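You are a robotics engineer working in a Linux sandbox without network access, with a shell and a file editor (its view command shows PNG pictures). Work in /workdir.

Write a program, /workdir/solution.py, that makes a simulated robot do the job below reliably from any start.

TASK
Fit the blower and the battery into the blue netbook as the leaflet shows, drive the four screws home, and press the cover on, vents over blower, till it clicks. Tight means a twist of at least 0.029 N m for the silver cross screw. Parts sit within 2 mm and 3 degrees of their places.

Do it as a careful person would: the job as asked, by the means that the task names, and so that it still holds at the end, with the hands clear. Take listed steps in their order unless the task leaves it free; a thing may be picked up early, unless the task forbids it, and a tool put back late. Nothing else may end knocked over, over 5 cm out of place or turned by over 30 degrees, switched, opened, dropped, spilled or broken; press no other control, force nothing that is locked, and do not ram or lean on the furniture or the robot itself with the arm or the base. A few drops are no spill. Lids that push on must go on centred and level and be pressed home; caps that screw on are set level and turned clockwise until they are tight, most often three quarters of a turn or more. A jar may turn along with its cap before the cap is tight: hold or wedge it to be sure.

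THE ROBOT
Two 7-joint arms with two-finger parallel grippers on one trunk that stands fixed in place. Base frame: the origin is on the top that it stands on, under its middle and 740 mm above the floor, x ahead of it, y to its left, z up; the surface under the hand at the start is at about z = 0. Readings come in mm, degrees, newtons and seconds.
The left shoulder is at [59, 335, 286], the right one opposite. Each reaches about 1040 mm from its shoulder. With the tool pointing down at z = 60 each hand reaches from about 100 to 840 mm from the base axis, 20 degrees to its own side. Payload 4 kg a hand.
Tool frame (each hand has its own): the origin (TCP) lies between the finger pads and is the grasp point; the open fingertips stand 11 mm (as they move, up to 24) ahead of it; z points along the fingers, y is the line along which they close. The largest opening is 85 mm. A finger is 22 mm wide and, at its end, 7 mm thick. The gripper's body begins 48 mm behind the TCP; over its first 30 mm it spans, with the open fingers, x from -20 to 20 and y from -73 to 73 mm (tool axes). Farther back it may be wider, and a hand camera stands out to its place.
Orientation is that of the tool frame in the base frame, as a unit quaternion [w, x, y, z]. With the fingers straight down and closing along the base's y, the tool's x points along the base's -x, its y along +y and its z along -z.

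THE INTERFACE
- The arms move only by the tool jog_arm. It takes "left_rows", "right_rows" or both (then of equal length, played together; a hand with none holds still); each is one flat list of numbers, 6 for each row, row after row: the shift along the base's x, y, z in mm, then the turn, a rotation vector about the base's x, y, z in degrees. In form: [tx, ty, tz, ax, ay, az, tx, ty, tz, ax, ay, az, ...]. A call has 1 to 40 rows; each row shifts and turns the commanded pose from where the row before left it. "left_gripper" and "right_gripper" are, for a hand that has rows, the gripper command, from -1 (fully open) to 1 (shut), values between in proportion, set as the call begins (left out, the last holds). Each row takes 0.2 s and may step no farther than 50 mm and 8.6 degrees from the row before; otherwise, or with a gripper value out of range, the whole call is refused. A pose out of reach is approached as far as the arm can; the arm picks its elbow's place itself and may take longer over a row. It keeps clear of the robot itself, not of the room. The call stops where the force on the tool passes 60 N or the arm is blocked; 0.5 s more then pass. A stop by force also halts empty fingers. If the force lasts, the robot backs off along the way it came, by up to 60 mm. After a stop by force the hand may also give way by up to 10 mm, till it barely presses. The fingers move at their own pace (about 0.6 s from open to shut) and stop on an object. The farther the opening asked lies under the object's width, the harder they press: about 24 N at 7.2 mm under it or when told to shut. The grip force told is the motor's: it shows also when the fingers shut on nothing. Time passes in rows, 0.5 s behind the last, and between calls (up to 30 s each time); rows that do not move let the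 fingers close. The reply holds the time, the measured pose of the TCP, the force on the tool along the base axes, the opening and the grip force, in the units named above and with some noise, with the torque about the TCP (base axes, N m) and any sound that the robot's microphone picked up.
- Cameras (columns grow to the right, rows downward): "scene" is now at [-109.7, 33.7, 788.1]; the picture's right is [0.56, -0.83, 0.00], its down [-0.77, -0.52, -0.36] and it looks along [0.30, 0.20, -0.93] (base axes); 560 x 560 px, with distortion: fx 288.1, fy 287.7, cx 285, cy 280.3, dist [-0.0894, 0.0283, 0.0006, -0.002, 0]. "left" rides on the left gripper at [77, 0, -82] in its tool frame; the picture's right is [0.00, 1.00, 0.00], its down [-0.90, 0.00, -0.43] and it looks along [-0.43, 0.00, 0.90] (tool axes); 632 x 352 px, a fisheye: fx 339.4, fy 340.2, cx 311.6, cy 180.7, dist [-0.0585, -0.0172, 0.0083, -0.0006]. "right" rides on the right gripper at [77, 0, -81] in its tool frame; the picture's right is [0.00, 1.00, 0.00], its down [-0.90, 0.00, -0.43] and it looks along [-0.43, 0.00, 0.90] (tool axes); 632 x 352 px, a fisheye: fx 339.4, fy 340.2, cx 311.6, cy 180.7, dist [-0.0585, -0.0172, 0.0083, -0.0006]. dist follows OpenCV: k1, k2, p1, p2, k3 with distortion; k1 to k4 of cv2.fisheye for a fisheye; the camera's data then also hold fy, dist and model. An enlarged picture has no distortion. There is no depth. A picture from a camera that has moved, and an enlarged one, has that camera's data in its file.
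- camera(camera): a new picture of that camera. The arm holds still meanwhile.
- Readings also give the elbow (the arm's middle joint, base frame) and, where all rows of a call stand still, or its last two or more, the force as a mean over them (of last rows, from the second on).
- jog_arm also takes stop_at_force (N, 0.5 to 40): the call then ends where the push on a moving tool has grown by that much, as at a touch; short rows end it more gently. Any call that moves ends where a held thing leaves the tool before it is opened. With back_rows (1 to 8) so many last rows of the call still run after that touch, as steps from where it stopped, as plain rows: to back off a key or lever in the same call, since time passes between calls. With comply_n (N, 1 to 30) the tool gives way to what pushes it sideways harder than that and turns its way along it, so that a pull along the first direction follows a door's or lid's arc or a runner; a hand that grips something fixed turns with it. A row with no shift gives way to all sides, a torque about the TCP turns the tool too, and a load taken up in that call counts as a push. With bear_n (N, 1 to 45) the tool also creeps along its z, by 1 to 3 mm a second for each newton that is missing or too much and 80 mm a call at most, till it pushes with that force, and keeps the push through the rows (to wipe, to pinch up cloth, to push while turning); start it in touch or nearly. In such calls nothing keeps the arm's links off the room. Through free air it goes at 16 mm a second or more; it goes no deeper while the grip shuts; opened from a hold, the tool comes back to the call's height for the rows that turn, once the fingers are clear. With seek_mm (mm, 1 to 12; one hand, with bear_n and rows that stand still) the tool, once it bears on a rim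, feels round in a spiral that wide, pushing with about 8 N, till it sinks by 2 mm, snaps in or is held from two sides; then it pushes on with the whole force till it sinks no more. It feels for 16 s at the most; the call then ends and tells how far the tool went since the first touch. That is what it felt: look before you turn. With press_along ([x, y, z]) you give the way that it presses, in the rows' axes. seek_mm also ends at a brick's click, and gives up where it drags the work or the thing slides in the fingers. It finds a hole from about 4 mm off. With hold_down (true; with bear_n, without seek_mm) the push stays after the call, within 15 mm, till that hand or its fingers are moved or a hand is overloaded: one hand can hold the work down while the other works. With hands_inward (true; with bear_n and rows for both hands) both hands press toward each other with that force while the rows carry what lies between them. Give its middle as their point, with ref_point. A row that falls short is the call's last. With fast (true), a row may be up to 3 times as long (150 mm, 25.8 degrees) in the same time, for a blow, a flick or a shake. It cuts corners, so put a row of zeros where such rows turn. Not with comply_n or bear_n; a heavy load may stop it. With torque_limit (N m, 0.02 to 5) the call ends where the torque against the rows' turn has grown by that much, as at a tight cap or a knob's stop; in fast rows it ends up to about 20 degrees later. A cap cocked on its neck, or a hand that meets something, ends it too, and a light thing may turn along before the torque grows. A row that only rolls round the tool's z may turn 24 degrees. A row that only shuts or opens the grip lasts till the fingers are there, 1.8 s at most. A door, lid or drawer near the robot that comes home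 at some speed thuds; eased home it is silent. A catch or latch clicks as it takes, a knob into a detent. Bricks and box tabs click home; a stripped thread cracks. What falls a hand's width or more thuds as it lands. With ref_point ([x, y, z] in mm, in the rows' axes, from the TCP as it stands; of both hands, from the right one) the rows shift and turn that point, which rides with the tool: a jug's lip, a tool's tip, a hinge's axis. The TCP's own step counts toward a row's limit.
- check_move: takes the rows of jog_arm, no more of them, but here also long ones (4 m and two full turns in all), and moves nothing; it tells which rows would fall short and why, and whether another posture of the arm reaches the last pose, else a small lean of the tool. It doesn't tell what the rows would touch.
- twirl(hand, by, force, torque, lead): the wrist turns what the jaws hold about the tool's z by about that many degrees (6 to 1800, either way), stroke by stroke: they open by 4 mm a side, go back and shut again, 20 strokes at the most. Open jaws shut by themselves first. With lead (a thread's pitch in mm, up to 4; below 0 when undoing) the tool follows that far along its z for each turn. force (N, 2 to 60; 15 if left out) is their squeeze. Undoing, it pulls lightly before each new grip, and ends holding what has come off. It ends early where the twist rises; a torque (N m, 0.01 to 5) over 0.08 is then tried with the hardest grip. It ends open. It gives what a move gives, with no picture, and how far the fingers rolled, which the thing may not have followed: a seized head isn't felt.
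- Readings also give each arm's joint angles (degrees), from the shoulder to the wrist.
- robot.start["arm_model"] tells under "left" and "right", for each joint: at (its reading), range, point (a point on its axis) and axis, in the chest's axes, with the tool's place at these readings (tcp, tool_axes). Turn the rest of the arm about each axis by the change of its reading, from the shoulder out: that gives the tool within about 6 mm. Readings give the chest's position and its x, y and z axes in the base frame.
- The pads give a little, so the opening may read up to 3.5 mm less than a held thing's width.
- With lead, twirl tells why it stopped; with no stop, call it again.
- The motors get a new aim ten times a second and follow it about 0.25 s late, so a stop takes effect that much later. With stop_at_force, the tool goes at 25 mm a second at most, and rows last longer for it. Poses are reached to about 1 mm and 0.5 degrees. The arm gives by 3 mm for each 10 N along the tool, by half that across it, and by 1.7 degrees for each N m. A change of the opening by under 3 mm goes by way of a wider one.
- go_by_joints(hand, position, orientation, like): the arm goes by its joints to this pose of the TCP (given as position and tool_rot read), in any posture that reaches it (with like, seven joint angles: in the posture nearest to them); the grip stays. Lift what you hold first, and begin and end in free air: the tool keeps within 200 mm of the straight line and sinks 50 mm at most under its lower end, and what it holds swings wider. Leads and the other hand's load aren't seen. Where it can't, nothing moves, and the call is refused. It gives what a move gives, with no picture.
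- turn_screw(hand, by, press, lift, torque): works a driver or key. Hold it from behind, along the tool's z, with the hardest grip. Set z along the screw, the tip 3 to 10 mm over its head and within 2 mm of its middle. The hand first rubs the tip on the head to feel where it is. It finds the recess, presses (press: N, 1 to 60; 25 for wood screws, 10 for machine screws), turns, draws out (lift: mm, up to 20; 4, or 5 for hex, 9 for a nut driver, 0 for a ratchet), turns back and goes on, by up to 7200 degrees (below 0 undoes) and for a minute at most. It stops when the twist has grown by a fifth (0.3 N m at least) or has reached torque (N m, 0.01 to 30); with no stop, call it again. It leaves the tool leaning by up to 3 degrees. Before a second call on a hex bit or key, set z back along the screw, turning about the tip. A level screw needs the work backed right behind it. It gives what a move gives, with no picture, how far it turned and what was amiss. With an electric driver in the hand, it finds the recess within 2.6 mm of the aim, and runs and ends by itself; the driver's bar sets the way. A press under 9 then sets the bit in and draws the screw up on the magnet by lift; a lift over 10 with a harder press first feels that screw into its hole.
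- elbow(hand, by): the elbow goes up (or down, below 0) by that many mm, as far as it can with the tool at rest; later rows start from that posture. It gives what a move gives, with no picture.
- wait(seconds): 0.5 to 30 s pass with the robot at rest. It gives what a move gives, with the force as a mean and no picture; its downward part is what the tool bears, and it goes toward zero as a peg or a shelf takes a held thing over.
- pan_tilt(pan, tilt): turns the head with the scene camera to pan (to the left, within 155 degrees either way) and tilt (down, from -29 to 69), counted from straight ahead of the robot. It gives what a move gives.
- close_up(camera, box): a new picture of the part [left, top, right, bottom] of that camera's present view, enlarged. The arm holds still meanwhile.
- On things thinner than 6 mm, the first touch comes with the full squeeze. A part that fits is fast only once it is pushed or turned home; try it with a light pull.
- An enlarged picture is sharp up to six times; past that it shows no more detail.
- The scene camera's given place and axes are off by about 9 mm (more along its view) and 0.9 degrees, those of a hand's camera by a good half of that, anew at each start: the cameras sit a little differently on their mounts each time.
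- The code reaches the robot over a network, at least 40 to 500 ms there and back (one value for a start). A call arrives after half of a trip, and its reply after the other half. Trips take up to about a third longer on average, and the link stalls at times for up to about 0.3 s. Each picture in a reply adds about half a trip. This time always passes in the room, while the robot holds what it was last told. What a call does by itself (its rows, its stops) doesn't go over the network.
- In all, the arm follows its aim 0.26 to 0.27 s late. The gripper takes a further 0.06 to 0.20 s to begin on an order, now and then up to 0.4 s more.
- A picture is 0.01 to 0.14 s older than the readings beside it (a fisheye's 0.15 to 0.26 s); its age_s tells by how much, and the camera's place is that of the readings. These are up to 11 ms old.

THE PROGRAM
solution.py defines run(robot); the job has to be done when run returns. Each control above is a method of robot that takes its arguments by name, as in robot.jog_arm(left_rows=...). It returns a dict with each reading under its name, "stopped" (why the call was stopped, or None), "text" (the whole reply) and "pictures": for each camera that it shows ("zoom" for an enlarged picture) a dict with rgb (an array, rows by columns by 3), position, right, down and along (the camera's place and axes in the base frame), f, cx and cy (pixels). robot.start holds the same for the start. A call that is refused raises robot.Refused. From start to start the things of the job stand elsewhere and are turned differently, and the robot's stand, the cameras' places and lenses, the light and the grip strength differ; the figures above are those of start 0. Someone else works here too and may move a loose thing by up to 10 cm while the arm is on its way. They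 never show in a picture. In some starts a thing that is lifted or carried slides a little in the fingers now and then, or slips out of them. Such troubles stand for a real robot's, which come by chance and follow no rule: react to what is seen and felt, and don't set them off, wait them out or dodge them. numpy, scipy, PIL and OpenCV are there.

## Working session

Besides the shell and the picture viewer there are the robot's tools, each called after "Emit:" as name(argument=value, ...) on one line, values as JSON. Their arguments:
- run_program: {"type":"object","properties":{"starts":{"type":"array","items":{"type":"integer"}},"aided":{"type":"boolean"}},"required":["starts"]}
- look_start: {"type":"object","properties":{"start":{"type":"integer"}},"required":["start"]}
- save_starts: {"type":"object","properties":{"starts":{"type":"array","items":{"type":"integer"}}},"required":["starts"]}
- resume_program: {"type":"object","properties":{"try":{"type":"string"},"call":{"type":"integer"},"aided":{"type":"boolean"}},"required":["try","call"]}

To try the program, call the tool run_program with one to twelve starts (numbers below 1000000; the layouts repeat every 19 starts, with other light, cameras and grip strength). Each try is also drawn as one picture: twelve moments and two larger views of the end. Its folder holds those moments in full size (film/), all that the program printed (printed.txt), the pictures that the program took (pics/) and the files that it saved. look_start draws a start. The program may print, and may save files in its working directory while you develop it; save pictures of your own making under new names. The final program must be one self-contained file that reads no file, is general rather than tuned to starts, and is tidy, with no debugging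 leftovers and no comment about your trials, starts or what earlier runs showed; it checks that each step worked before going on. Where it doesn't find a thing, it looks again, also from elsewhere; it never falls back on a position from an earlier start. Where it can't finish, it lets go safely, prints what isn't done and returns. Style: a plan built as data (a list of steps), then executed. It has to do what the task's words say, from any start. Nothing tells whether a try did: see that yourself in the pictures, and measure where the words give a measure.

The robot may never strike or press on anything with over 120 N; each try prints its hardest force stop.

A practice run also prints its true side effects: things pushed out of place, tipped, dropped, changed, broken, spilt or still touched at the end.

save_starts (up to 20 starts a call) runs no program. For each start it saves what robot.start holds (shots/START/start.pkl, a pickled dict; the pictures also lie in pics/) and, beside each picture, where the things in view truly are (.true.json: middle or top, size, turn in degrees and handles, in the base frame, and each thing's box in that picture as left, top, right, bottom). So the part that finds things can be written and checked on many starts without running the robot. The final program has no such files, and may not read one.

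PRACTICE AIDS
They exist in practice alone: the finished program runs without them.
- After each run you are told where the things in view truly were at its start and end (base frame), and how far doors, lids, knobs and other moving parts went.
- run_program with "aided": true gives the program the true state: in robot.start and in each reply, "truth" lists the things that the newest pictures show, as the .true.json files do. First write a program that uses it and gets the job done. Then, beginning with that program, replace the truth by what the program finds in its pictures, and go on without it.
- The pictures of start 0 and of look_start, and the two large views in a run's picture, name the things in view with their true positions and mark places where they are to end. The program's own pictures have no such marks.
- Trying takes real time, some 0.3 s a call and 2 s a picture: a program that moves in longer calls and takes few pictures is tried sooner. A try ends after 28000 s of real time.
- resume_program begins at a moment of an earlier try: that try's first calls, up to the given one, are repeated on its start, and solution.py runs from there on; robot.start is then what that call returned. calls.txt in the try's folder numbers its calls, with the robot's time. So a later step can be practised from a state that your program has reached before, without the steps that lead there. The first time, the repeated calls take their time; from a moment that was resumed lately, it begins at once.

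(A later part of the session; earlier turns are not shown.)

Emit:
run_program(starts=[120,121,122,123,124,125,126,127,128,129], aided=true)

```text
start 120: the program ran to its end; ended at 1845 s after 966 calls; force stops 0; side effects: none; picture: runs/046_start120/film.png
truly, at the start (base frame, mm): netbook blower middle [243.0, -72.0, 4.0], turned -146.0 degrees; flat netbook battery middle [250.0, 78.0, 17.0], turned 0.0 degrees; silver cross screw middle [72.0, 105.0, 6.0], turned -47.0 degrees; silver cross screw middle [64.0, -89.0, 6.0], turned 179.0 degrees; silver cross screw middle [89.0, -116.0, 6.0], turned -48.0 degrees; silver cross screw middle [65.0, 218.0, 6.0], turned 98.0 degrees; blue netbook cover middle [105.0, 659.0, 22.0], turned 15.0 degrees; green cross screwdriver middle [336.0, -53.0, 70.0], turned -87.0 degrees; screwdriver foot middle [335.0, -53.0, 20.0], turned -87.0 degrees; battery rest middle [250.0, 71.0, 6.0], turned 0.0 degrees; leaflet middle [512.0, 262.0, 133.0], turned -91.0 degrees; screw rail middle [150.0, -35.0, 9.0], turned -90.0 degrees; blue netbook middle [235.0, 300.0, 13.0], turned -90.0 degrees; new case fan middle [170.0, -200.0, 5.0], turned -90.0 degrees; cover rest middle [125.0, 582.0, 10.0], turned 116.0 degrees
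truly, at the end (base frame, mm): flat netbook battery middle [210.0, 302.0, 15.0], turned -90.0 degrees; blue netbook cover middle [253.0, 302.0, 26.0], turned -90.0 degrees
All steps are done.

start 121: the program ran to its end; ended at 1629 s after 842 calls; force stops 0; side effects: none; picture: runs/046_start121/film.png
truly, at the start (base frame, mm): netbook blower middle [274.0, -61.0, 4.0], turned -69.0 degrees; flat netbook battery middle [292.0, 101.0, 17.0], turned 3.0 degrees; silver cross screw middle [148.0, -191.0, 6.0], turned -155.0 degrees; silver cross screw middle [138.0, 288.0, 6.0], turned 70.0 degrees; silver cross screw middle [157.0, 255.0, 6.0], turned 145.0 degrees; silver cross screw middle [263.0, 37.0, 6.0], turned 92.0 degrees; blue netbook cover middle [150.0, 629.0, 23.0], turned 58.0 degrees; green cross screwdriver middle [382.0, -16.0, 70.0], turned -91.0 degrees; screwdriver foot middle [381.0, -16.0, 20.0], turned -91.0 degrees; battery rest middle [292.0, 94.0, 6.0], turned 3.0 degrees; screw rail middle [200.0, -35.0, 9.0], turned -90.0 degrees; new case fan middle [220.0, -200.0, 5.0], turned -90.0 degrees; blue netbook middle [285.0, 300.0, 13.0], turned -90.0 degrees; leaflet middle [543.0, 325.0, 133.0], turned -93.0 degrees; mini computer lid middle [265.0, -370.0, 63.0], turned -90.0 degrees
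truly, at the end (base frame, mm): netbook blower middle [327.0, 385.0, 14.0], turned -90.0 degrees; flat netbook battery middle [240.0, 300.0, 15.0], turned -90.0 degrees; silver cross screw middle [223.0, 407.0, 16.0], turned 31.0 degrees; silver cross screw middle [266.0, 360.0, 16.0], turned 83.0 degrees; silver cross screw middle [267.0, 240.0, 16.0], turned 59.0 degrees; blue netbook cover middle [283.0, 300.0, 26.0], turned -90.0 degrees
All steps are done.

start 122: the program ran to its end; ended at 2913 s after 1244 calls; force stops 0; side effects: none; picture: runs/046_start122/film.png
truly, at the start (base frame, mm): netbook blower middle [319.0, -76.0, 4.0], turned -86.0 degrees; flat netbook battery middle [288.0, 90.0, 17.0], turned -2.0 degrees; silver cross screw middle [33.0, -94.0, 6.0], turned 172.0 degrees; silver cross screw middle [419.0, -93.0, 6.0], turned 48.0 degrees; silver cross screw middle [21.0, 171.0, 6.0], turned 132.0 degrees; silver cross screw middle [147.0, 111.0, 6.0], turned -129.0 degrees; blue netbook cover middle [212.0, 687.0, 23.0], turned 86.0 degrees; green cross screwdriver middle [485.0, -5.0, 70.0], turned -120.0 degrees; leaflet middle [567.0, 350.0, 133.0], turned -101.0 degrees; battery rest middle [287.0, 83.0, 6.0], turned -2.0 degrees; screwdriver foot middle [484.0, -5.0, 20.0], turned -120.0 degrees; screw rail middle [200.0, -35.0, 9.0], turned -90.0 degrees; blue netbook middle [285.0, 300.0, 13.0], turned -90.0 degrees; new case fan middle [220.0, -200.0, 5.0], turned -90.0 degrees
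truly, at the end (base frame, mm): netbook blower middle [190.0, 515.0, 4.0], turned -128.0 degrees; flat netbook battery middle [287.0, 88.0, 17.0], turned 4.0 degrees; silver cross screw middle [419.0, -93.0, 6.0], turned 48.0 degrees; silver cross screw middle [147.0, 111.0, 6.0], turned -129.0 degrees; blue netbook cover middle [212.0, 687.0, 23.0], turned 86.0 degrees
Stopped (fit the blower: the blower is not in sight). Not done: fit the blower; fit the battery; stand a screw in hole 1; stand a screw in hole 2; stand a screw in hole 3; stand a screw in hole 4; drive the screw in hole 1 home; drive the screw in hole 2 home; drive the screw in hole 3 home; drive the screw in hole 4 home; lay the cover on; press the cover till it clicks.

start 123: the program ran to its end; ended at 2105 s after 985 calls; force stops 0; side effects: none; picture: runs/046_start123/film.png
truly, at the start (base frame, mm): netbook blower middle [332.0, -416.0, 4.0], turned -170.0 degrees; flat netbook battery middle [290.0, -208.0, 17.0], turned 0.0 degrees; silver cross screw middle [293.0, -290.0, 6.0], turned 127.0 degrees; silver cross screw middle [130.0, -159.0, 6.0], turned -174.0 degrees; silver cross screw middle [348.0, -266.0, 6.0], turned -69.0 degrees; silver cross screw middle [219.0, -442.0, 6.0], turned -132.0 degrees; blue netbook cover middle [317.0, 408.0, 22.0], turned -33.0 degrees; green cross screwdriver middle [384.0, -334.0, 70.0], turned -86.0 degrees; leaflet middle [536.0, -69.0, 133.0], turned -92.0 degrees; screwdriver foot middle [383.0, -334.0, 20.0], turned -86.0 degrees; leaflet middle [479.0, -700.0, 133.0], turned -90.0 degrees; new case fan middle [220.0, -500.0, 5.0], turned -90.0 degrees; screw rail middle [200.0, -335.0, 9.0], turned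 -90.0 degrees; blue netbook middle [285.0, 0.0, 13.0], turned -90.0 degrees; mini computer lid middle [265.0, -670.0, 63.0], turned -90.0 degrees; mini computer middle [265.0, -670.0, 29.0], turned -90.0 degrees
truly, at the end (base frame, mm): netbook blower middle [327.0, 86.0, 14.0], turned -90.0 degrees; flat netbook battery middle [241.0, 2.0, 15.0], turned -90.0 degrees; silver cross screw middle [267.0, -59.0, 16.0], turned 96.0 degrees; silver cross screw middle [267.0, 61.0, 16.0], turned 1.0 degrees; silver cross screw middle [224.0, -106.0, 16.0], turned -137.0 degrees; blue netbook cover middle [284.0, 1.0, 26.0], turned -90.0 degrees
All steps are done.

start 124: the program ran to its end; ended at 1740 s after 889 calls; force stops 0; side effects: none; picture: runs/046_start124/film.png
truly, at the start (base frame, mm): netbook blower middle [280.0, -166.0, 4.0], turned -112.0 degrees; flat netbook battery middle [310.0, -14.0, 17.0], turned -2.0 degrees; silver cross screw middle [140.0, -233.0, 6.0], turned -142.0 degrees; silver cross screw middle [145.0, 137.0, 6.0], turned -123.0 degrees; silver cross screw middle [101.0, 13.0, 6.0], turned -18.0 degrees; blue netbook cover middle [288.0, 483.0, 22.0], turned -167.0 degrees; green cross screwdriver middle [392.0, -143.0, 70.0], turned -73.0 degrees; screwdriver foot middle [391.0, -143.0, 20.0], turned -73.0 degrees; leaflet middle [583.0, 167.0, 133.0], turned -96.0 degrees; battery rest middle [310.0, -21.0, 6.0], turned -2.0 degrees; cover rest middle [320.0, 551.0, 10.0], turned 101.0 degrees; screw rail middle [200.0, -135.0, 9.0], turned -90.0 degrees; blue netbook middle [285.0, 200.0, 13.0], turned -90.0 degrees; new case fan middle [220.0, -300.0, 5.0], turned -90.0 degrees
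truly, at the end (base frame, mm): netbook blower middle [329.0, 287.0, 14.0], turned -91.0 degrees; flat netbook battery middle [242.0, 204.0, 15.0], turned -91.0 degrees; silver cross screw middle [225.0, 310.0, 16.0], turned 170.0 degrees; silver cross screw middle [224.0, 96.0, 16.0], turned -59.0 degrees; blue netbook cover middle [285.0, 203.0, 26.0], turned -90.0 degrees
All steps are done.

start 125: the program ran to its end; ended at 1602 s after 872 calls; force stops 0; side effects: none; picture: runs/046_start125/film.png
truly, at the start (base frame, mm): netbook blower middle [236.0, -112.0, 4.0], turned 178.0 degrees; flat netbook battery middle [220.0, -20.0, 17.0], turned -2.0 degrees; silver cross screw middle [307.0, -188.0, 6.0], turned 29.0 degrees; silver cross screw middle [97.0, 78.0, 6.0], turned -174.0 degrees; silver cross screw middle [225.0, -190.0, 6.0], turned -124.0 degrees; silver cross screw middle [259.0, -194.0, 6.0], turned 154.0 degrees; blue netbook cover middle [284.0, 574.0, 23.0], turned 74.0 degrees; green cross screwdriver middle [403.0, -119.0, 70.0], turned -113.0 degrees; leaflet middle [482.0, 154.0, 133.0], turned -86.0 degrees; screwdriver foot middle [403.0, -119.0, 20.0], turned -113.0 degrees; battery rest middle [220.0, -27.0, 6.0], turned -2.0 degrees; screw rail middle [150.0, -135.0, 9.0], turned -90.0 degrees; blue netbook middle [235.0, 200.0, 13.0], turned -90.0 degrees
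truly, at the end (base frame, mm): netbook blower middle [297.0, 288.0, 14.0], turned -90.0 degrees; flat netbook battery middle [210.0, 203.0, 15.0], turned -90.0 degrees; silver cross screw middle [237.0, 142.0, 16.0], turned -7.0 degrees; silver cross screw middle [236.0, 262.0, 16.0], turned -153.0 degrees; silver cross screw middle [194.0, 95.0, 16.0], turned -97.0 degrees; blue netbook cover middle [253.0, 202.0, 26.0], turned -90.0 degrees
All steps are done.

start 126: the program ran to its end; ended at 2062 s after 1005 calls; force stops 0; side effects: none; picture: runs/046_start126/film.png
truly, at the start (base frame, mm): netbook blower middle [280.0, -200.0, 4.0], turned 124.0 degrees; flat netbook battery middle [271.0, -13.0, 17.0], turned -2.0 degrees; silver cross screw middle [100.0, 222.0, 6.0], turned 160.0 degrees; silver cross screw middle [145.0, 178.0, 6.0], turned -16.0 degrees; silver cross screw middle [219.0, -222.0, 6.0], turned -89.0 degrees; silver cross screw middle [251.0, -117.0, 6.0], turned 134.0 degrees; blue netbook cover middle [260.0, 551.0, 23.0], turned 142.0 degrees; green cross screwdriver middle [379.0, -148.0, 70.0], turned -110.0 degrees; leaflet middle [547.0, 128.0, 133.0], turned -84.0 degrees; battery rest middle [271.0, -20.0, 6.0], turned -2.0 degrees; cover rest middle [266.0, 475.0, 10.0], turned 78.0 degrees; screwdriver foot middle [378.0, -148.0, 20.0], turned -110.0 degrees; blue netbook middle [285.0, 200.0, 13.0], turned -90.0 degrees; screw rail middle [200.0, -135.0, 9.0], turned -90.0 degrees
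truly, at the end (base frame, mm): flat netbook battery middle [243.0, 203.0, 15.0], turned -90.0 degrees; silver cross screw middle [227.0, 310.0, 16.0], turned 142.0 degrees; silver cross screw middle [269.0, 262.0, 16.0], turned -56.0 degrees; blue netbook cover middle [286.0, 202.0, 26.0], turned -90.0 degrees
All steps are done.

start 127: the program ran to its end; ended at 1620 s after 834 calls; force stops 0; side effects: none; picture: runs/046_start127/film.png
truly, at the start (base frame, mm): netbook blower middle [46.0, -99.0, 4.0], turned 17.0 degrees; flat netbook battery middle [240.0, -258.0, 17.0], turned 0.0 degrees; silver cross screw middle [221.0, -372.0, 6.0], turned 117.0 degrees; silver cross screw middle [66.0, -106.0, 14.0], turned -100.0 degrees; silver cross screw middle [194.0, -444.0, 6.0], turned -3.0 degrees; blue netbook cover middle [300.0, 289.0, 23.0], turned -153.0 degrees; leaflet middle [493.0, -153.0, 133.0], turned -90.0 degrees; blue netbook middle [235.0, -50.0, 13.0], turned -90.0 degrees; leaflet middle [429.0, -750.0, 133.0], turned -90.0 degrees; green cross screwdriver middle [351.0, -342.0, 70.0], turned -92.0 degrees; battery rest middle [240.0, -265.0, 6.0], turned 0.0 degrees; cover rest middle [355.0, 231.0, 10.0], turned 105.0 degrees; screwdriver foot middle [350.0, -342.0, 20.0], turned -92.0 degrees; mini computer lid middle [215.0, -720.0, 63.0], turned -90.0 degrees; mini computer middle [215.0, -720.0, 29.0], turned -90.0 degrees; new case fan middle [170.0, -550.0, 5.0], turned -90.0 degrees
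truly, at the end (base frame, mm): netbook blower middle [279.0, 35.0, 14.0], turned -90.0 degrees; flat netbook battery middle [192.0, -49.0, 15.0], turned -90.0 degrees; silver cross screw middle [218.0, 11.0, 16.0], turned 82.0 degrees; silver cross screw middle [176.0, 58.0, 16.0], turned -107.0 degrees; silver cross screw middle [175.0, -156.0, 16.0], turned -45.0 degrees; blue netbook cover middle [235.0, -49.0, 26.0], turned -90.0 degrees
All steps are done.

start 128: the program ran to its end; ended at 1878 s after 805 calls; force stops 0; side effects: none; picture: runs/046_start128/film.png
truly, at the start (base frame, mm): netbook blower middle [99.0, 207.0, 4.0], turned -108.0 degrees; flat netbook battery middle [301.0, -16.0, 17.0], turned 1.0 degrees; silver cross screw middle [116.0, -124.0, 6.0], turned 141.0 degrees; silver cross screw middle [138.0, -73.0, 6.0], turned 162.0 degrees; silver cross screw middle [470.0, -119.0, 6.0], turned 26.0 degrees; silver cross screw middle [126.0, 104.0, 6.0], turned 89.0 degrees; blue netbook cover middle [240.0, 584.0, 23.0], turned 24.0 degrees; green cross screwdriver middle [312.0, -106.0, 70.0], turned -88.0 degrees; leaflet middle [560.0, 124.0, 133.0], turned -84.0 degrees; battery rest middle [301.0, -23.0, 6.0], turned 1.0 degrees; blue netbook middle [285.0, 200.0, 13.0], turned -90.0 degrees; screwdriver foot middle [311.0, -106.0, 20.0], turned -87.0 degrees; screw rail middle [200.0, -135.0, 9.0], turned -90.0 degrees; cover rest middle [264.0, 519.0, 10.0], turned 87.0 degrees
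truly, at the end (base frame, mm): netbook blower middle [329.0, 287.0, 14.0], turned -90.0 degrees; flat netbook battery middle [242.0, 202.0, 15.0], turned -90.0 degrees; silver cross screw middle [225.0, 94.0, 16.0], turned 7.0 degrees; silver cross screw middle [225.0, 308.0, 16.0], turned 51.0 degrees; blue netbook cover middle [285.0, 201.0, 26.0], turned -90.0 degrees
All steps are done.

start 129: the program ran to its end; ended at 2034 s after 1122 calls; force stops 0; side effects: none; picture: runs/046_start129/film.png
truly, at the start (base frame, mm): netbook blower middle [241.0, 69.0, 4.0], turned 56.0 degrees; flat netbook battery middle [238.0, 230.0, 17.0], turned -1.0 degrees; silver cross screw middle [104.0, 154.0, 6.0], turned 103.0 degrees; silver cross screw middle [229.0, 139.0, 6.0], turned -122.0 degrees; silver cross screw middle [21.0, 231.0, 6.0], turned 95.0 degrees; blue netbook cover middle [98.0, 770.0, 22.0], turned -154.0 degrees; leaflet middle [514.0, 465.0, 133.0], turned -87.0 degrees; green cross screwdriver middle [381.0, 130.0, 70.0], turned -103.0 degrees; screwdriver foot middle [380.0, 131.0, 20.0], turned -103.0 degrees; blue netbook middle [235.0, 450.0, 13.0], turned -90.0 degrees; leaflet middle [429.0, -250.0, 133.0], turned -90.0 degrees; new case fan middle [170.0, -50.0, 5.0], turned -90.0 degrees; mini computer lid middle [215.0, -220.0, 63.0], turned -90.0 degrees; screw rail middle [150.0, 115.0, 9.0], turned -90.0 degrees; battery rest middle [238.0, 223.0, 6.0], turned -1.0 degrees; mini computer middle [215.0, -220.0, 29.0], turned -90.0 degrees
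truly, at the end (base frame, mm): netbook blower middle [299.0, 537.0, 14.0], turned -90.0 degrees; flat netbook battery middle [213.0, 452.0, 15.0], turned -90.0 degrees; silver cross screw middle [196.0, 345.0, 16.0], turned -54.0 degrees; silver cross screw middle [239.0, 392.0, 16.0], turned -111.0 degrees; blue netbook cover middle [256.0, 452.0, 26.0], turned -90.0 degrees
All steps are done.
```

```bash
cd /workdir/runs; grep -h END 046*/trace.txt | cut -c1-90; grep -nE "STEP|TROUBLE|CRASH|TRUE|!!" 046_start122/trace.txt | cut -c1-200 | head -50
```

```text
[963 p167 t1845] END wall 1806 cpu 160 MB 470 {'go_by_joints': (398, 469), 'pan_tilt': (1,
[842 p138 t1629] END wall 1618 cpu 73 MB 476 {'go_by_joints': (375, 462), 'pan_tilt': (1, 
[1244 p604 t2913] END wall 3467 cpu 1560 MB 505 {'go_by_joints': (448, 1098), 'pan_tilt': 
[985 p171 t2105] END wall 1962 cpu 126 MB 469 {'go_by_joints': (413, 540), 'pan_tilt': (1,
[889 p152 t1740] END wall 1721 cpu 70 MB 469 {'go_by_joints': (369, 445), 'pan_tilt': (1, 
[872 p153 t1602] END wall 1696 cpu 99 MB 477 {'go_by_joints': (365, 445), 'pan_tilt': (1, 
[1003 p163 t2062] END wall 1842 cpu 72 MB 477 {'go_by_joints': (442, 546), 'pan_tilt': (1,
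[834 p145 t1620] END wall 1608 cpu 92 MB 470 {'go_by_joints': (344, 421), 'pan_tilt': (1, 
[805 p138 t1878] END wall 1765 cpu 70 MB 476 {'go_by_joints': (331, 470), 'pan_tilt': (1, 
[1122 p183 t2034] END wall 1856 cpu 86 MB 470 {'go_by_joints': (498, 559), 'pan_tilt': (1,
1:[0 p0 t0] STEP 0 look at the table | screws [] {}
28:[57 p26 t87] STEP 1 bring the netbook within reach | screws [('ST', 195.5, -365.5, 0.0), ('ST', 195.8, -386.8, 0.0), ('ST', 147.6, 111.2, 0.0), ('ST', 416.8, -93.0, 0.0), ('ST', 33.2, -94.2, 0.0), 
33:[57 p26 t87] STEP 2 fit the blower | screws [('ST', 195.5, -365.5, 0.0), ('ST', 195.8, -386.8, 0.0), ('ST', 147.6, 111.2, 0.0), ('ST', 416.8, -93.0, 0.0), ('ST', 33.2, -94.2, 0.0), ('ST', 21.5, 172
41:[76 p31 t166]    TRUE new case fan [220.0, -200.0, 5.0] -90.0 0 (first)
42:[77 p31 t169]    TRUE leaflet [479.0, -400.0, 133.0] -90.0 0 
54:[93 p33 t205]    TRUE cover rest [212.0, 669.0, 10.0] 105.0 0 (first)
58:[95 p34 t207]    !! go_by_joints stopped (left hand): the held thing left the tool; the commanded pose is now the measured one
59:[95 p34 t207] TROUBLE Trouble('the held thing slipped out of the fingers') at command < _cmded < hop < nudge < settle < hold_at < feel < ease_in < fit_part
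60:[95 p34 t207] STEP 3 raise the hand clear and empty it | screws [('ST', 195.5, -365.5, 0.0), ('ST', 195.8, -386.8, 0.0), ('ST', 147.6, 111.2, 0.0), ('ST', 416.8, -93.0, 0.0), ('ST', 33.2, -94.2, 0.
62:[97 p34 t210] STEP 4 fit the blower | screws [('ST', 195.5, -365.5, 0.0), ('ST', 195.8, -386.8, 0.0), ('ST', 147.6, 111.2, 0.0), ('ST', 416.8, -93.0, 0.0), ('ST', 33.2, -94.2, 0.0), ('ST', 21.5, 17
74:[108 p36 t237]    TRUE blue netbook [286.0, 301.0, 30.0] -90.0 10 
80:[112 p37 t243]    TRUE blue netbook [270.0, 292.0, 92.0] -102.0 60 
81:[113 p37 t245]    TRUE blue netbook [193.0, 257.0, 164.0] -117.0 77 
83:[116 p38 t249]    TRUE blue netbook [193.0, 259.0, 261.0] -118.0 77 
87:[125 p41 t265]    TRUE blue netbook [209.0, 260.0, 173.0] -133.0 65 
89:[128 p42 t270]    TRUE blue netbook [211.0, 264.0, 267.0] -148.0 65 
91:[131 p43 t276]    TRUE blue netbook [167.0, 303.0, 208.0] -143.0 76 
92:[132 p43 t279]    TRUE netbook blower [221.0, 366.0, 193.0] -133.0 88 
93:[132 p43 t279]    TRUE blue netbook [164.0, 304.0, 149.0] -133.0 88 
95:[135 p44 t283]    TRUE netbook blower [190.0, 515.0, 4.0] -128.0 180 
96:[135 p44 t283]    TRUE blue netbook [257.0, 205.0, 24.0] -146.0 5 
97:[136 p44 t283]    !! go_by_joints heard: thud
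98:[136 p44 t283]    !! go_by_joints stopped (left hand): the held thing left the tool; the commanded pose is now the measured one
99:[136 p44 t283] TROUBLE Trouble('the held thing slipped out of the fingers') at command < _cmded < hop < travel < face < face < view_of < locate < bring < fit_part
100:[136 p44 t283] STEP 5 raise the hand clear and empty it | screws [('ST', 195.5, -365.5, 0.0), ('ST', 195.8, -386.8, 0.0), ('ST', 147.6, 111.2, 0.0), ('ST', 416.8, -93.0, 0.0), ('ST', 33.2, -94.2, 
101:[136 p44 t283] STEP 6 fit the blower | screws [('ST', 195.5, -365.5, 0.0), ('ST', 195.8, -386.8, 0.0), ('ST', 147.6, 111.2, 0.0), ('ST', 416.8, -93.0, 0.0), ('ST', 33.2, -94.2, 0.0), ('ST', 21.5, 
186:[273 p114 t596] TROUBLE Trouble('the blower is not in sight') at locate < sight < pick < bring < fit_part
187:[273 p114 t596] STEP 7 raise the hand clear and empty it | screws [('ST', 195.5, -365.5, 0.0), ('ST', 195.8, -386.8, 0.0), ('ST', 147.6, 111.2, 0.0), ('ST', 416.8, -93.0, 0.0), ('ST', 33.2, -94.2,
188:[273 p114 t596] STEP 8 fit the blower | screws [('ST', 195.5, -365.5, 0.0), ('ST', 195.8, -386.8, 0.0), ('ST', 147.6, 111.2, 0.0), ('ST', 416.8, -93.0, 0.0), ('ST', 33.2, -94.2, 0.0), ('ST', 21.5,
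273:[414 p184 t940] TROUBLE Trouble('the blower is not in sight') at locate < sight < pick < bring < fit_part
274:[414 p184 t940] STEP 9 raise the hand clear and empty it | screws [('ST', 195.5, -365.5, 0.0), ('ST', 195.8, -386.8, 0.0), ('ST', 147.6, 111.2, 0.0), ('ST', 416.8, -93.0, 0.0), ('ST', 33.2, -94.2,
275:[414 p184 t940] STEP 10 fit the blower | screws [('ST', 195.5, -365.5, 0.0), ('ST', 195.8, -386.8, 0.0), ('ST', 147.6, 111.2, 0.0), ('ST', 416.8, -93.0, 0.0), ('ST', 33.2, -94.2, 0.0), ('ST', 21.5
360:[552 p254 t1267] TROUBLE Trouble('the blower is not in sight') at locate < sight < pick < bring < fit_part
361:[552 p254 t1267] STEP 11 raise the hand clear and empty it | screws [('ST', 195.5, -365.5, 0.0), ('ST', 195.8, -386.8, 0.0), ('ST', 147.6, 111.2, 0.0), ('ST', 416.8, -93.0, 0.0), ('ST', 33.2, -94.
362:[552 p254 t1267] STEP 12 fit the blower | screws [('ST', 195.5, -365.5, 0.0), ('ST', 195.8, -386.8, 0.0), ('ST', 147.6, 111.2, 0.0), ('ST', 416.8, -93.0, 0.0), ('ST', 33.2, -94.2, 0.0), ('ST', 21.
447:[690 p324 t1591] TROUBLE Trouble('the blower is not in sight') at locate < sight < pick < bring < fit_part
448:[690 p324 t1591] STEP 13 raise the hand clear and empty it | screws [('ST', 195.5, -365.5, 0.0), ('ST', 195.8, -386.8, 0.0), ('ST', 147.6, 111.2, 0.0), ('ST', 416.8, -93.0, 0.0), ('ST', 33.2, -94.
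449:[690 p324 t1591] STEP 14 fit the blower | screws [('ST', 195.5, -365.5, 0.0), ('ST', 195.8, -386.8, 0.0), ('ST', 147.6, 111.2, 0.0), ('ST', 416.8, -93.0, 0.0), ('ST', 33.2, -94.2, 0.0), ('ST', 21.
534:[828 p394 t1917] TROUBLE Trouble('the blower is not in sight') at locate < sight < pick < bring < fit_part
535:[828 p394 t1917] STEP 15 raise the hand clear and empty it | screws [('ST', 195.5, -365.5, 0.0), ('ST', 195.8, -386.8, 0.0), ('ST', 147.6, 111.2, 0.0), ('ST', 416.8, -93.0, 0.0), ('ST', 33.2, -94.
536:[828 p394 t1917] STEP 16 fit the blower | screws [('ST', 195.5, -365.5, 0.0), ('ST', 195.8, -386.8, 0.0), ('ST', 147.6, 111.2, 0.0), ('ST', 416.8, -93.0, 0.0), ('ST', 33.2, -94.2, 0.0), ('ST', 21.
621:[966 p464 t2244] TROUBLE Trouble('the blower is not in sight') at locate < sight < pick < bring < fit_part
622:[966 p464 t2244] STEP 17 raise the hand clear and empty it | screws [('ST', 195.5, -365.5, 0.0), ('ST', 195.8, -386.8, 0.0), ('ST', 147.6, 111.2, 0.0), ('ST', 416.8, -93.0, 0.0), ('ST', 33.2, -94.
623:[966 p464 t2244] STEP 18 fit the blower | screws [('ST', 195.5, -365.5, 0.0), ('ST', 195.8, -386.8, 0.0), ('ST', 147.6, 111.2, 0.0), ('ST', 416.8, -93.0, 0.0), ('ST', 33.2, -94.2, 0.0), ('ST', 21.
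708:[1104 p534 t2571] TROUBLE Trouble('the blower is not in sight') at locate < sight < pick < bring < fit_part
709:[1104 p534 t2571] STEP 19 raise the hand clear and empty it | screws [('ST', 195.5, -365.5, 0.0), ('ST', 195.8, -386.8, 0.0), ('ST', 147.6, 111.2, 0.0), ('ST', 416.8, -93.0, 0.0), ('ST', 33.2, -94
710:[1104 p534 t2571] STEP 20 fit the blower | screws [('ST', 195.5, -365.5, 0.0), ('ST', 195.8, -386.8, 0.0), ('ST', 147.6, 111.2, 0.0), ('ST', 416.8, -93.0, 0.0), ('ST', 33.2, -94.2, 0.0), ('ST', 21
795:[1242 p604 t2899] TROUBLE Trouble('the blower is not in sight') at locate < sight < pick < bring < fit_part
796:[1242 p604 t2899] STEP 21 raise the hand clear and empty it | screws [('ST', 195.5, -365.5, 0.0), ('ST', 195.8, -386.8, 0.0), ('ST', 147.6, 111.2, 0.0), ('ST', 416.8, -93.0, 0.0), ('ST', 33.2, -94
```

```bash
cd /workdir/runs; for r in 046_*; do [ $r = 046_start122 ] && continue; echo "== $r"; grep -E "TROUBLE|CRASH|REFUSED|left the tool|thud|pop|crack|leant|blocked" $r/trace.txt | cut -c1-190 | head -12; done
```

```text
== 046_start120
[180 p43 t320]    !! REFUSED go_by_joints go_by_joints was refused: it found no way there; nothing moved right from [85.0, 38.0, 3.0, 116.0, 77.0, -13.0, 122.0] to [80.0, 35.0, 4.0, 115.0, 5
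[261 p56 t469] TROUBLE Trouble('a screw is not where it was') at locate_screw < sight < pick < set_screw
[311 p68 t536] TROUBLE Trouble("the screw 5 doesn't rest as it seemed to") at pick < set_screw
[340 p72 t586] TROUBLE OutOfReach('the left arm has no free way') at travel < approach < take < pick < stand_stray
[349 p74 t621] TROUBLE OutOfReach('the left arm has no free way') at travel < approach < take < pick < stand_stray
[358 p76 t650] TROUBLE OutOfReach('the left arm has no free way') at travel < approach < take < pick < stand_stray
[373 p78 t692]    !! REFUSED go_by_joints go_by_joints was refused: it found no way there; nothing moved left from [102.0, 70.0, -11.0, 63.0, 34.0, 97.0, -161.0] to [102.0, 67.0, -11.0, 64.0
[374 p78 t694]    !! REFUSED go_by_joints go_by_joints was refused: it found no way there; nothing moved left from [102.0, 68.0, -11.0, 64.0, 34.0, 98.0, -160.0] to [102.0, 65.0, -11.0, 64.0
== 046_start121
== 046_start123
[453 p87 t926] TROUBLE Trouble('the screwdriver has slid in the fingers') at drive_screw
[647 p117 t1360] TROUBLE Trouble('the screwdriver has slid in the fingers') at drive_screw
[920 p162 t1971] TROUBLE Trouble("the cover doesn't sit in its place") at check_seated < lay_cover
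== 046_start124
[434 p77 t792] TROUBLE Trouble('the screwdriver has slid in the fingers') at drive_screw
== 046_start125
[201 p49 t325] TROUBLE Trouble('a screw is not where it was') at locate_screw < sight < pick < set_screw
[243 p59 t373] TROUBLE Trouble("the screw 5 doesn't rest as it seemed to") at pick < set_screw
== 046_start126
[127 p36 t266]    !! REFUSED go_by_joints go_by_joints was refused: it found no way there; nothing moved right from [83.0, 36.0, -10.0, 115.0, -89.0, -13.0, -102.0] to [82.0, 38.0, 27.0, 109
[127 p36 t266]    !! REFUSED go_by_joints go_by_joints was refused: it found no way there; nothing moved right from [83.0, 36.0, -10.0, 115.0, -89.0, -13.0, -102.0] to [82.0, 37.0, 8.0, 112.
[316 p53 t571] TROUBLE Trouble("the screw doesn't find its hole") at set_screw
[738 p119 t1496] TROUBLE Trouble('the screwdriver has slid in the fingers') at drive_screw
[991 p162 t2034]    !! jog_arm heard: pop
== 046_start127
== 046_start128
== 046_start129
[561 p98 t1003] TROUBLE Trouble('the screwdriver has slid in the fingers') at drive_screw
[616 p107 t1088] TROUBLE Trouble('the screwdriver has slid in the fingers') at drive_screw
[669 p116 t1166] TROUBLE Trouble('the screwdriver has slid in the fingers') at drive_screw
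[1110 p182 t2010]    !! jog_arm heard: pop
```

```bash
cd /workdir/runs; sed -n 33,100p 046_start122/trace.txt | cut -c1-200
```

```text
[57 p26 t87] STEP 2 fit the blower | screws [('ST', 195.5, -365.5, 0.0), ('ST', 195.8, -386.8, 0.0), ('ST', 147.6, 111.2, 0.0), ('ST', 416.8, -93.0, 0.0), ('ST', 33.2, -94.2, 0.0), ('ST', 21.5, 172.5,
[57 p26 t87]   best_grasp blower -> Grasp(left [0.0, 19.0, 23.9, -90.0, 0.0] [56.0, 45.0, 0.0, 97.0, 0.0, 37.0, -59.0] 14)
[64 p27 t132]   search NETBOOK [p26] -> Fit([286.7, 298.6, -4.8, -90.1, 0.6] 0.88 0.84)
[75 p31 t158]   search NETBOOK [p27] -> Fit([286.9, 298.5, -4.9, -90.0, 0.6] 0.94 0.87)
[75 p31 t158]   search NETBOOK [p28] -> Fit([283.2, 297.6, -5.0, -90.1, 0.4] 0.96 1.00)
[75 p31 t158]   search NETBOOK [p29] -> Fit([282.8, 303.5, -3.8, -89.9, 0.5] 0.87 0.88)
[75 p31 t158]   search NETBOOK [p30] -> Fit([283.0, 300.5, -5.4, -90.2, 0.5] 0.96 0.97)
[75 p31 t158]   measure NETBOOK [p27 p28 p29 p30] -> Fit([284.9, 300.3, -0.6, -90.2, 0.0] 0.94 1.00)
[76 p31 t166]    TRUE new case fan [220.0, -200.0, 5.0] -90.0 0 (first)
[77 p31 t169]    TRUE leaflet [479.0, -400.0, 133.0] -90.0 0 
[80 p32 t170]   search BLOWER [p31] -> Fit([318.7, -75.7, 0.0, -86.1, 0.0] 0.97 0.95)
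[80 p32 t170]   screw_heads -> [Head([319.4, -76.3, 0.0] 0.55 0.09) Head([314.8, -72.3, 0.0] 0.54 0.08) Head([315.7, -79.6, 0.0] 0.54 0.11) Head([311.9, -76.3, 0.0] 0.53 0.14) Head([297.2, -48.1, 0.0]
[80 p32 t170]   screw_heads -> [Head([315.0, -72.6, 8.0] 0.56 0.09) Head([319.2, -76.3, 8.0] 0.56 0.09) Head([315.2, -79.2, 8.0] 0.55 0.12) Head([320.1, -101.8, 8.0] 0.55 0.11) Head([300.7, -49.5, 8.0
[80 p32 t170]   best_grasp blower -> Grasp(left [0.0, 19.0, 23.9, -90.0, 0.0] [56.0, 45.0, 0.0, 97.0, 0.0, 38.0, -59.0] 24)
[81 p32 t173]   jog {'left_gripper': -0.47887323943661975} [342.6, -50.1, 71.3, -135.1, 155.0] j3,7 [0.0, 124.0] open 63.1 [-0.3, 0.1, 0.2] [-0.04, -0.02, 0.0] 
[84 p33 t184]   fit_lying BLOWER [p31 p32] -> Fit([318.9, -75.6, 0.0, -86.0, 0.0] 0.94 0.95)
[84 p33 t184]   measure BLOWER [p32] -> Fit([318.9, -75.6, 0.0, -86.0, 0.0] 0.89 0.94)
[86 p33 t189]   lower_fingers None [337.9, -74.3, 23.9, 4.0, 180.0] -> True
[87 p33 t191]   jog {'left_gripper': 1.0} [338.2, -74.1, 23.7, 3.9, 179.7] j3,7 [1.0, -58.0] open 49.2 [0.1, -1.3, 0.4] [0.01, 0.06, -0.03] 
[87 p33 t191]   hold blower [-19.3, 0.1, 23.7, 89.9, 179.7] -> None
[88 p33 t192]   take blower -> True
[93 p33 t205]    TRUE cover rest [212.0, 669.0, 10.0] 105.0 0 (first)
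[94 p34 t205]   measure BLOWER [p33] -> Fit([329.4, 385.5, 41.5, -90.1, 0.1] 0.43 0.08)
[94 p34 t205]   measure BLOWER [p33] -> Fit([329.4, 385.5, 41.6, -90.1, 0.1] 0.43 0.08)
[94 p34 t205]   measure NETBOOK [p33] -> Fit([284.8, 301.0, 0.0, -90.2, 0.0] 0.77 0.44)
[95 p34 t207]    !! go_by_joints stopped (left hand): the held thing left the tool; the commanded pose is now the measured one
[95 p34 t207] TROUBLE Trouble('the held thing slipped out of the fingers') at command < _cmded < hop < nudge < settle < hold_at < feel < ease_in < fit_part
[95 p34 t207] STEP 3 raise the hand clear and empty it | screws [('ST', 195.5, -365.5, 0.0), ('ST', 195.8, -386.8, 0.0), ('ST', 147.6, 111.2, 0.0), ('ST', 416.8, -93.0, 0.0), ('ST', 33.2, -94.2, 0.0),
[96 p34 t208]   jog {'left_gripper': 0.7863849765258216} [348.1, 385.4, 63.7, -0.1, 179.8] j3,7 [-0.0, 12.0] open 10.0 [-0.2, 0.5, -0.7] [0.01, 0.01, -0.03] 
[97 p34 t210] STEP 4 fit the blower | screws [('ST', 195.5, -365.5, 0.0), ('ST', 195.8, -386.8, 0.0), ('ST', 147.6, 111.2, 0.0), ('ST', 416.8, -93.0, 0.0), ('ST', 33.2, -94.2, 0.0), ('ST', 21.5, 172.5
[97 p34 t210]   best_grasp blower -> Grasp(left [-0.0, 19.0, 23.9, -90.0, 0.0] [-11.0, 31.0, 0.0, 135.0, -0.0, 14.0, 11.0] 25)
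[100 p35 t218]   search BLOWER [p34] -> Fit([329.1, 385.4, 14.9, -90.2, 7.8] 0.96 0.95)
[100 p35 t218]   screw_heads -> [Head([267.1, 359.6, 0.0] 0.82 0.00) Head([373.3, 353.9, 0.0] 0.54 0.24) Head([327.8, 381.6, 0.0] 0.54 0.14) Head([273.4, 434.2, 0.0] 0.53 0.10) Head([390.3, 340.4, 0.0
[100 p35 t218]   screw_heads -> [Head([328.4, 382.4, 22.9] 0.56 0.11) Head([328.6, 388.8, 22.9] 0.56 0.14) Head([324.2, 386.6, 22.9] 0.55 0.12) Head([319.4, 403.6, 22.9] 0.51 0.02) Head([367.4, 426.7,
[100 p35 t218]   best_grasp blower -> Grasp(left [-0.0, 19.0, 23.9, -90.0, 0.0] [-12.0, 33.0, 0.0, 127.0, -2.0, 28.0, 14.0] 25)
[101 p35 t221]   jog {'left_gripper': -0.47887323943661975} [298.2, 438.1, 94.3, -59.9, 170.2] j3,7 [-1.0, 115.0] open 62.7 [-0.2, -1.2, 0.2] [-0.03, 0.03, 0.0] 
[104 p36 t228]   fit_lying BLOWER [p34 p35] -> Fit([329.1, 385.4, 14.9, -90.2, 8.7] 0.90 0.95)
[104 p36 t228]   measure BLOWER [p35] -> Fit([329.1, 385.4, 14.9, -90.2, 8.7] 0.82 0.94)
[107 p36 t234]   lower_fingers None [351.3, 386.3, 35.7, -0.6, 171.3] -> True
[108 p36 t236]   jog {'left_gripper': 1.0} [351.5, 385.5, 36.2, -0.8, 171.3] j3,7 [1.0, 15.0] open 52.0 [-1.1, -4.2, 3.8] [-0.3, -0.04, -0.18] 
[108 p36 t236]   hold blower [-19.1, -0.7, 24.3, 89.8, 179.9] -> None
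[108 p36 t237]    TRUE blue netbook [286.0, 301.0, 30.0] -90.0 10 
[109 p36 t237]   take blower -> True
[112 p37 t240]   measure BLOWER [p36] -> Fit([329.5, 386.7, 40.4, -90.8, 1.0] 0.81 0.73)
[112 p37 t240]   measure BLOWER [p36] -> Fit([329.5, 386.7, 40.4, -90.8, 1.0] 0.81 0.73)
[112 p37 t240]   hold blower [-18.7, -1.4, 24.3, 90.8, 179.2] -> None
[112 p37 t240]   measure NETBOOK [p36] -> Fit([285.1, 302.3, 0.0, -89.4, 0.0] 0.18 0.38)
[112 p37 t243]    TRUE blue netbook [270.0, 292.0, 92.0] -102.0 60 
[113 p37 t245]    TRUE blue netbook [193.0, 257.0, 164.0] -117.0 77 
[116 p38 t246]   search NETBOOK [p37] -> None
[116 p38 t249]    TRUE blue netbook [193.0, 259.0, 261.0] -118.0 77 
[119 p39 t251]   search NETBOOK [p38] -> None
[122 p40 t257]   search NETBOOK [p39] -> None
[125 p41 t261]   search NETBOOK [p40] -> None
[125 p41 t265]    TRUE blue netbook [209.0, 260.0, 173.0] -133.0 65 
[128 p42 t266]   search NETBOOK [p41] -> None
[128 p42 t270]    TRUE blue netbook [211.0, 264.0, 267.0] -148.0 65 
[131 p43 t271]   search NETBOOK [p42] -> None
[131 p43 t276]    TRUE blue netbook [167.0, 303.0, 208.0] -143.0 76 
[132 p43 t279]    TRUE netbook blower [221.0, 366.0, 193.0] -133.0 88 
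[132 p43 t279]    TRUE blue netbook [164.0, 304.0, 149.0] -133.0 88 
[135 p44 t280]   search NETBOOK [p43] -> None
[135 p44 t283]    TRUE netbook blower [190.0, 515.0, 4.0] -128.0 180 
[135 p44 t283]    TRUE blue netbook [257.0, 205.0, 24.0] -146.0 5 
[136 p44 t283]    !! go_by_joints heard: thud
[136 p44 t283]    !! go_by_joints stopped (left hand): the held thing left the tool; the commanded pose is now the measured one
[136 p44 t283] TROUBLE Trouble('the held thing slipped out of the fingers') at command < _cmded < hop < travel < face < face < view_of < locate < bring < fit_part
[136 p44 t283] STEP 5 raise the hand clear and empty it | screws [('ST', 195.5, -365.5, 0.0), ('ST', 195.8, -386.8, 0.0), ('ST', 147.6, 111.2, 0.0), ('ST', 416.8, -93.0, 0.0), ('ST', 33.2, -94.2, 0.0)
```

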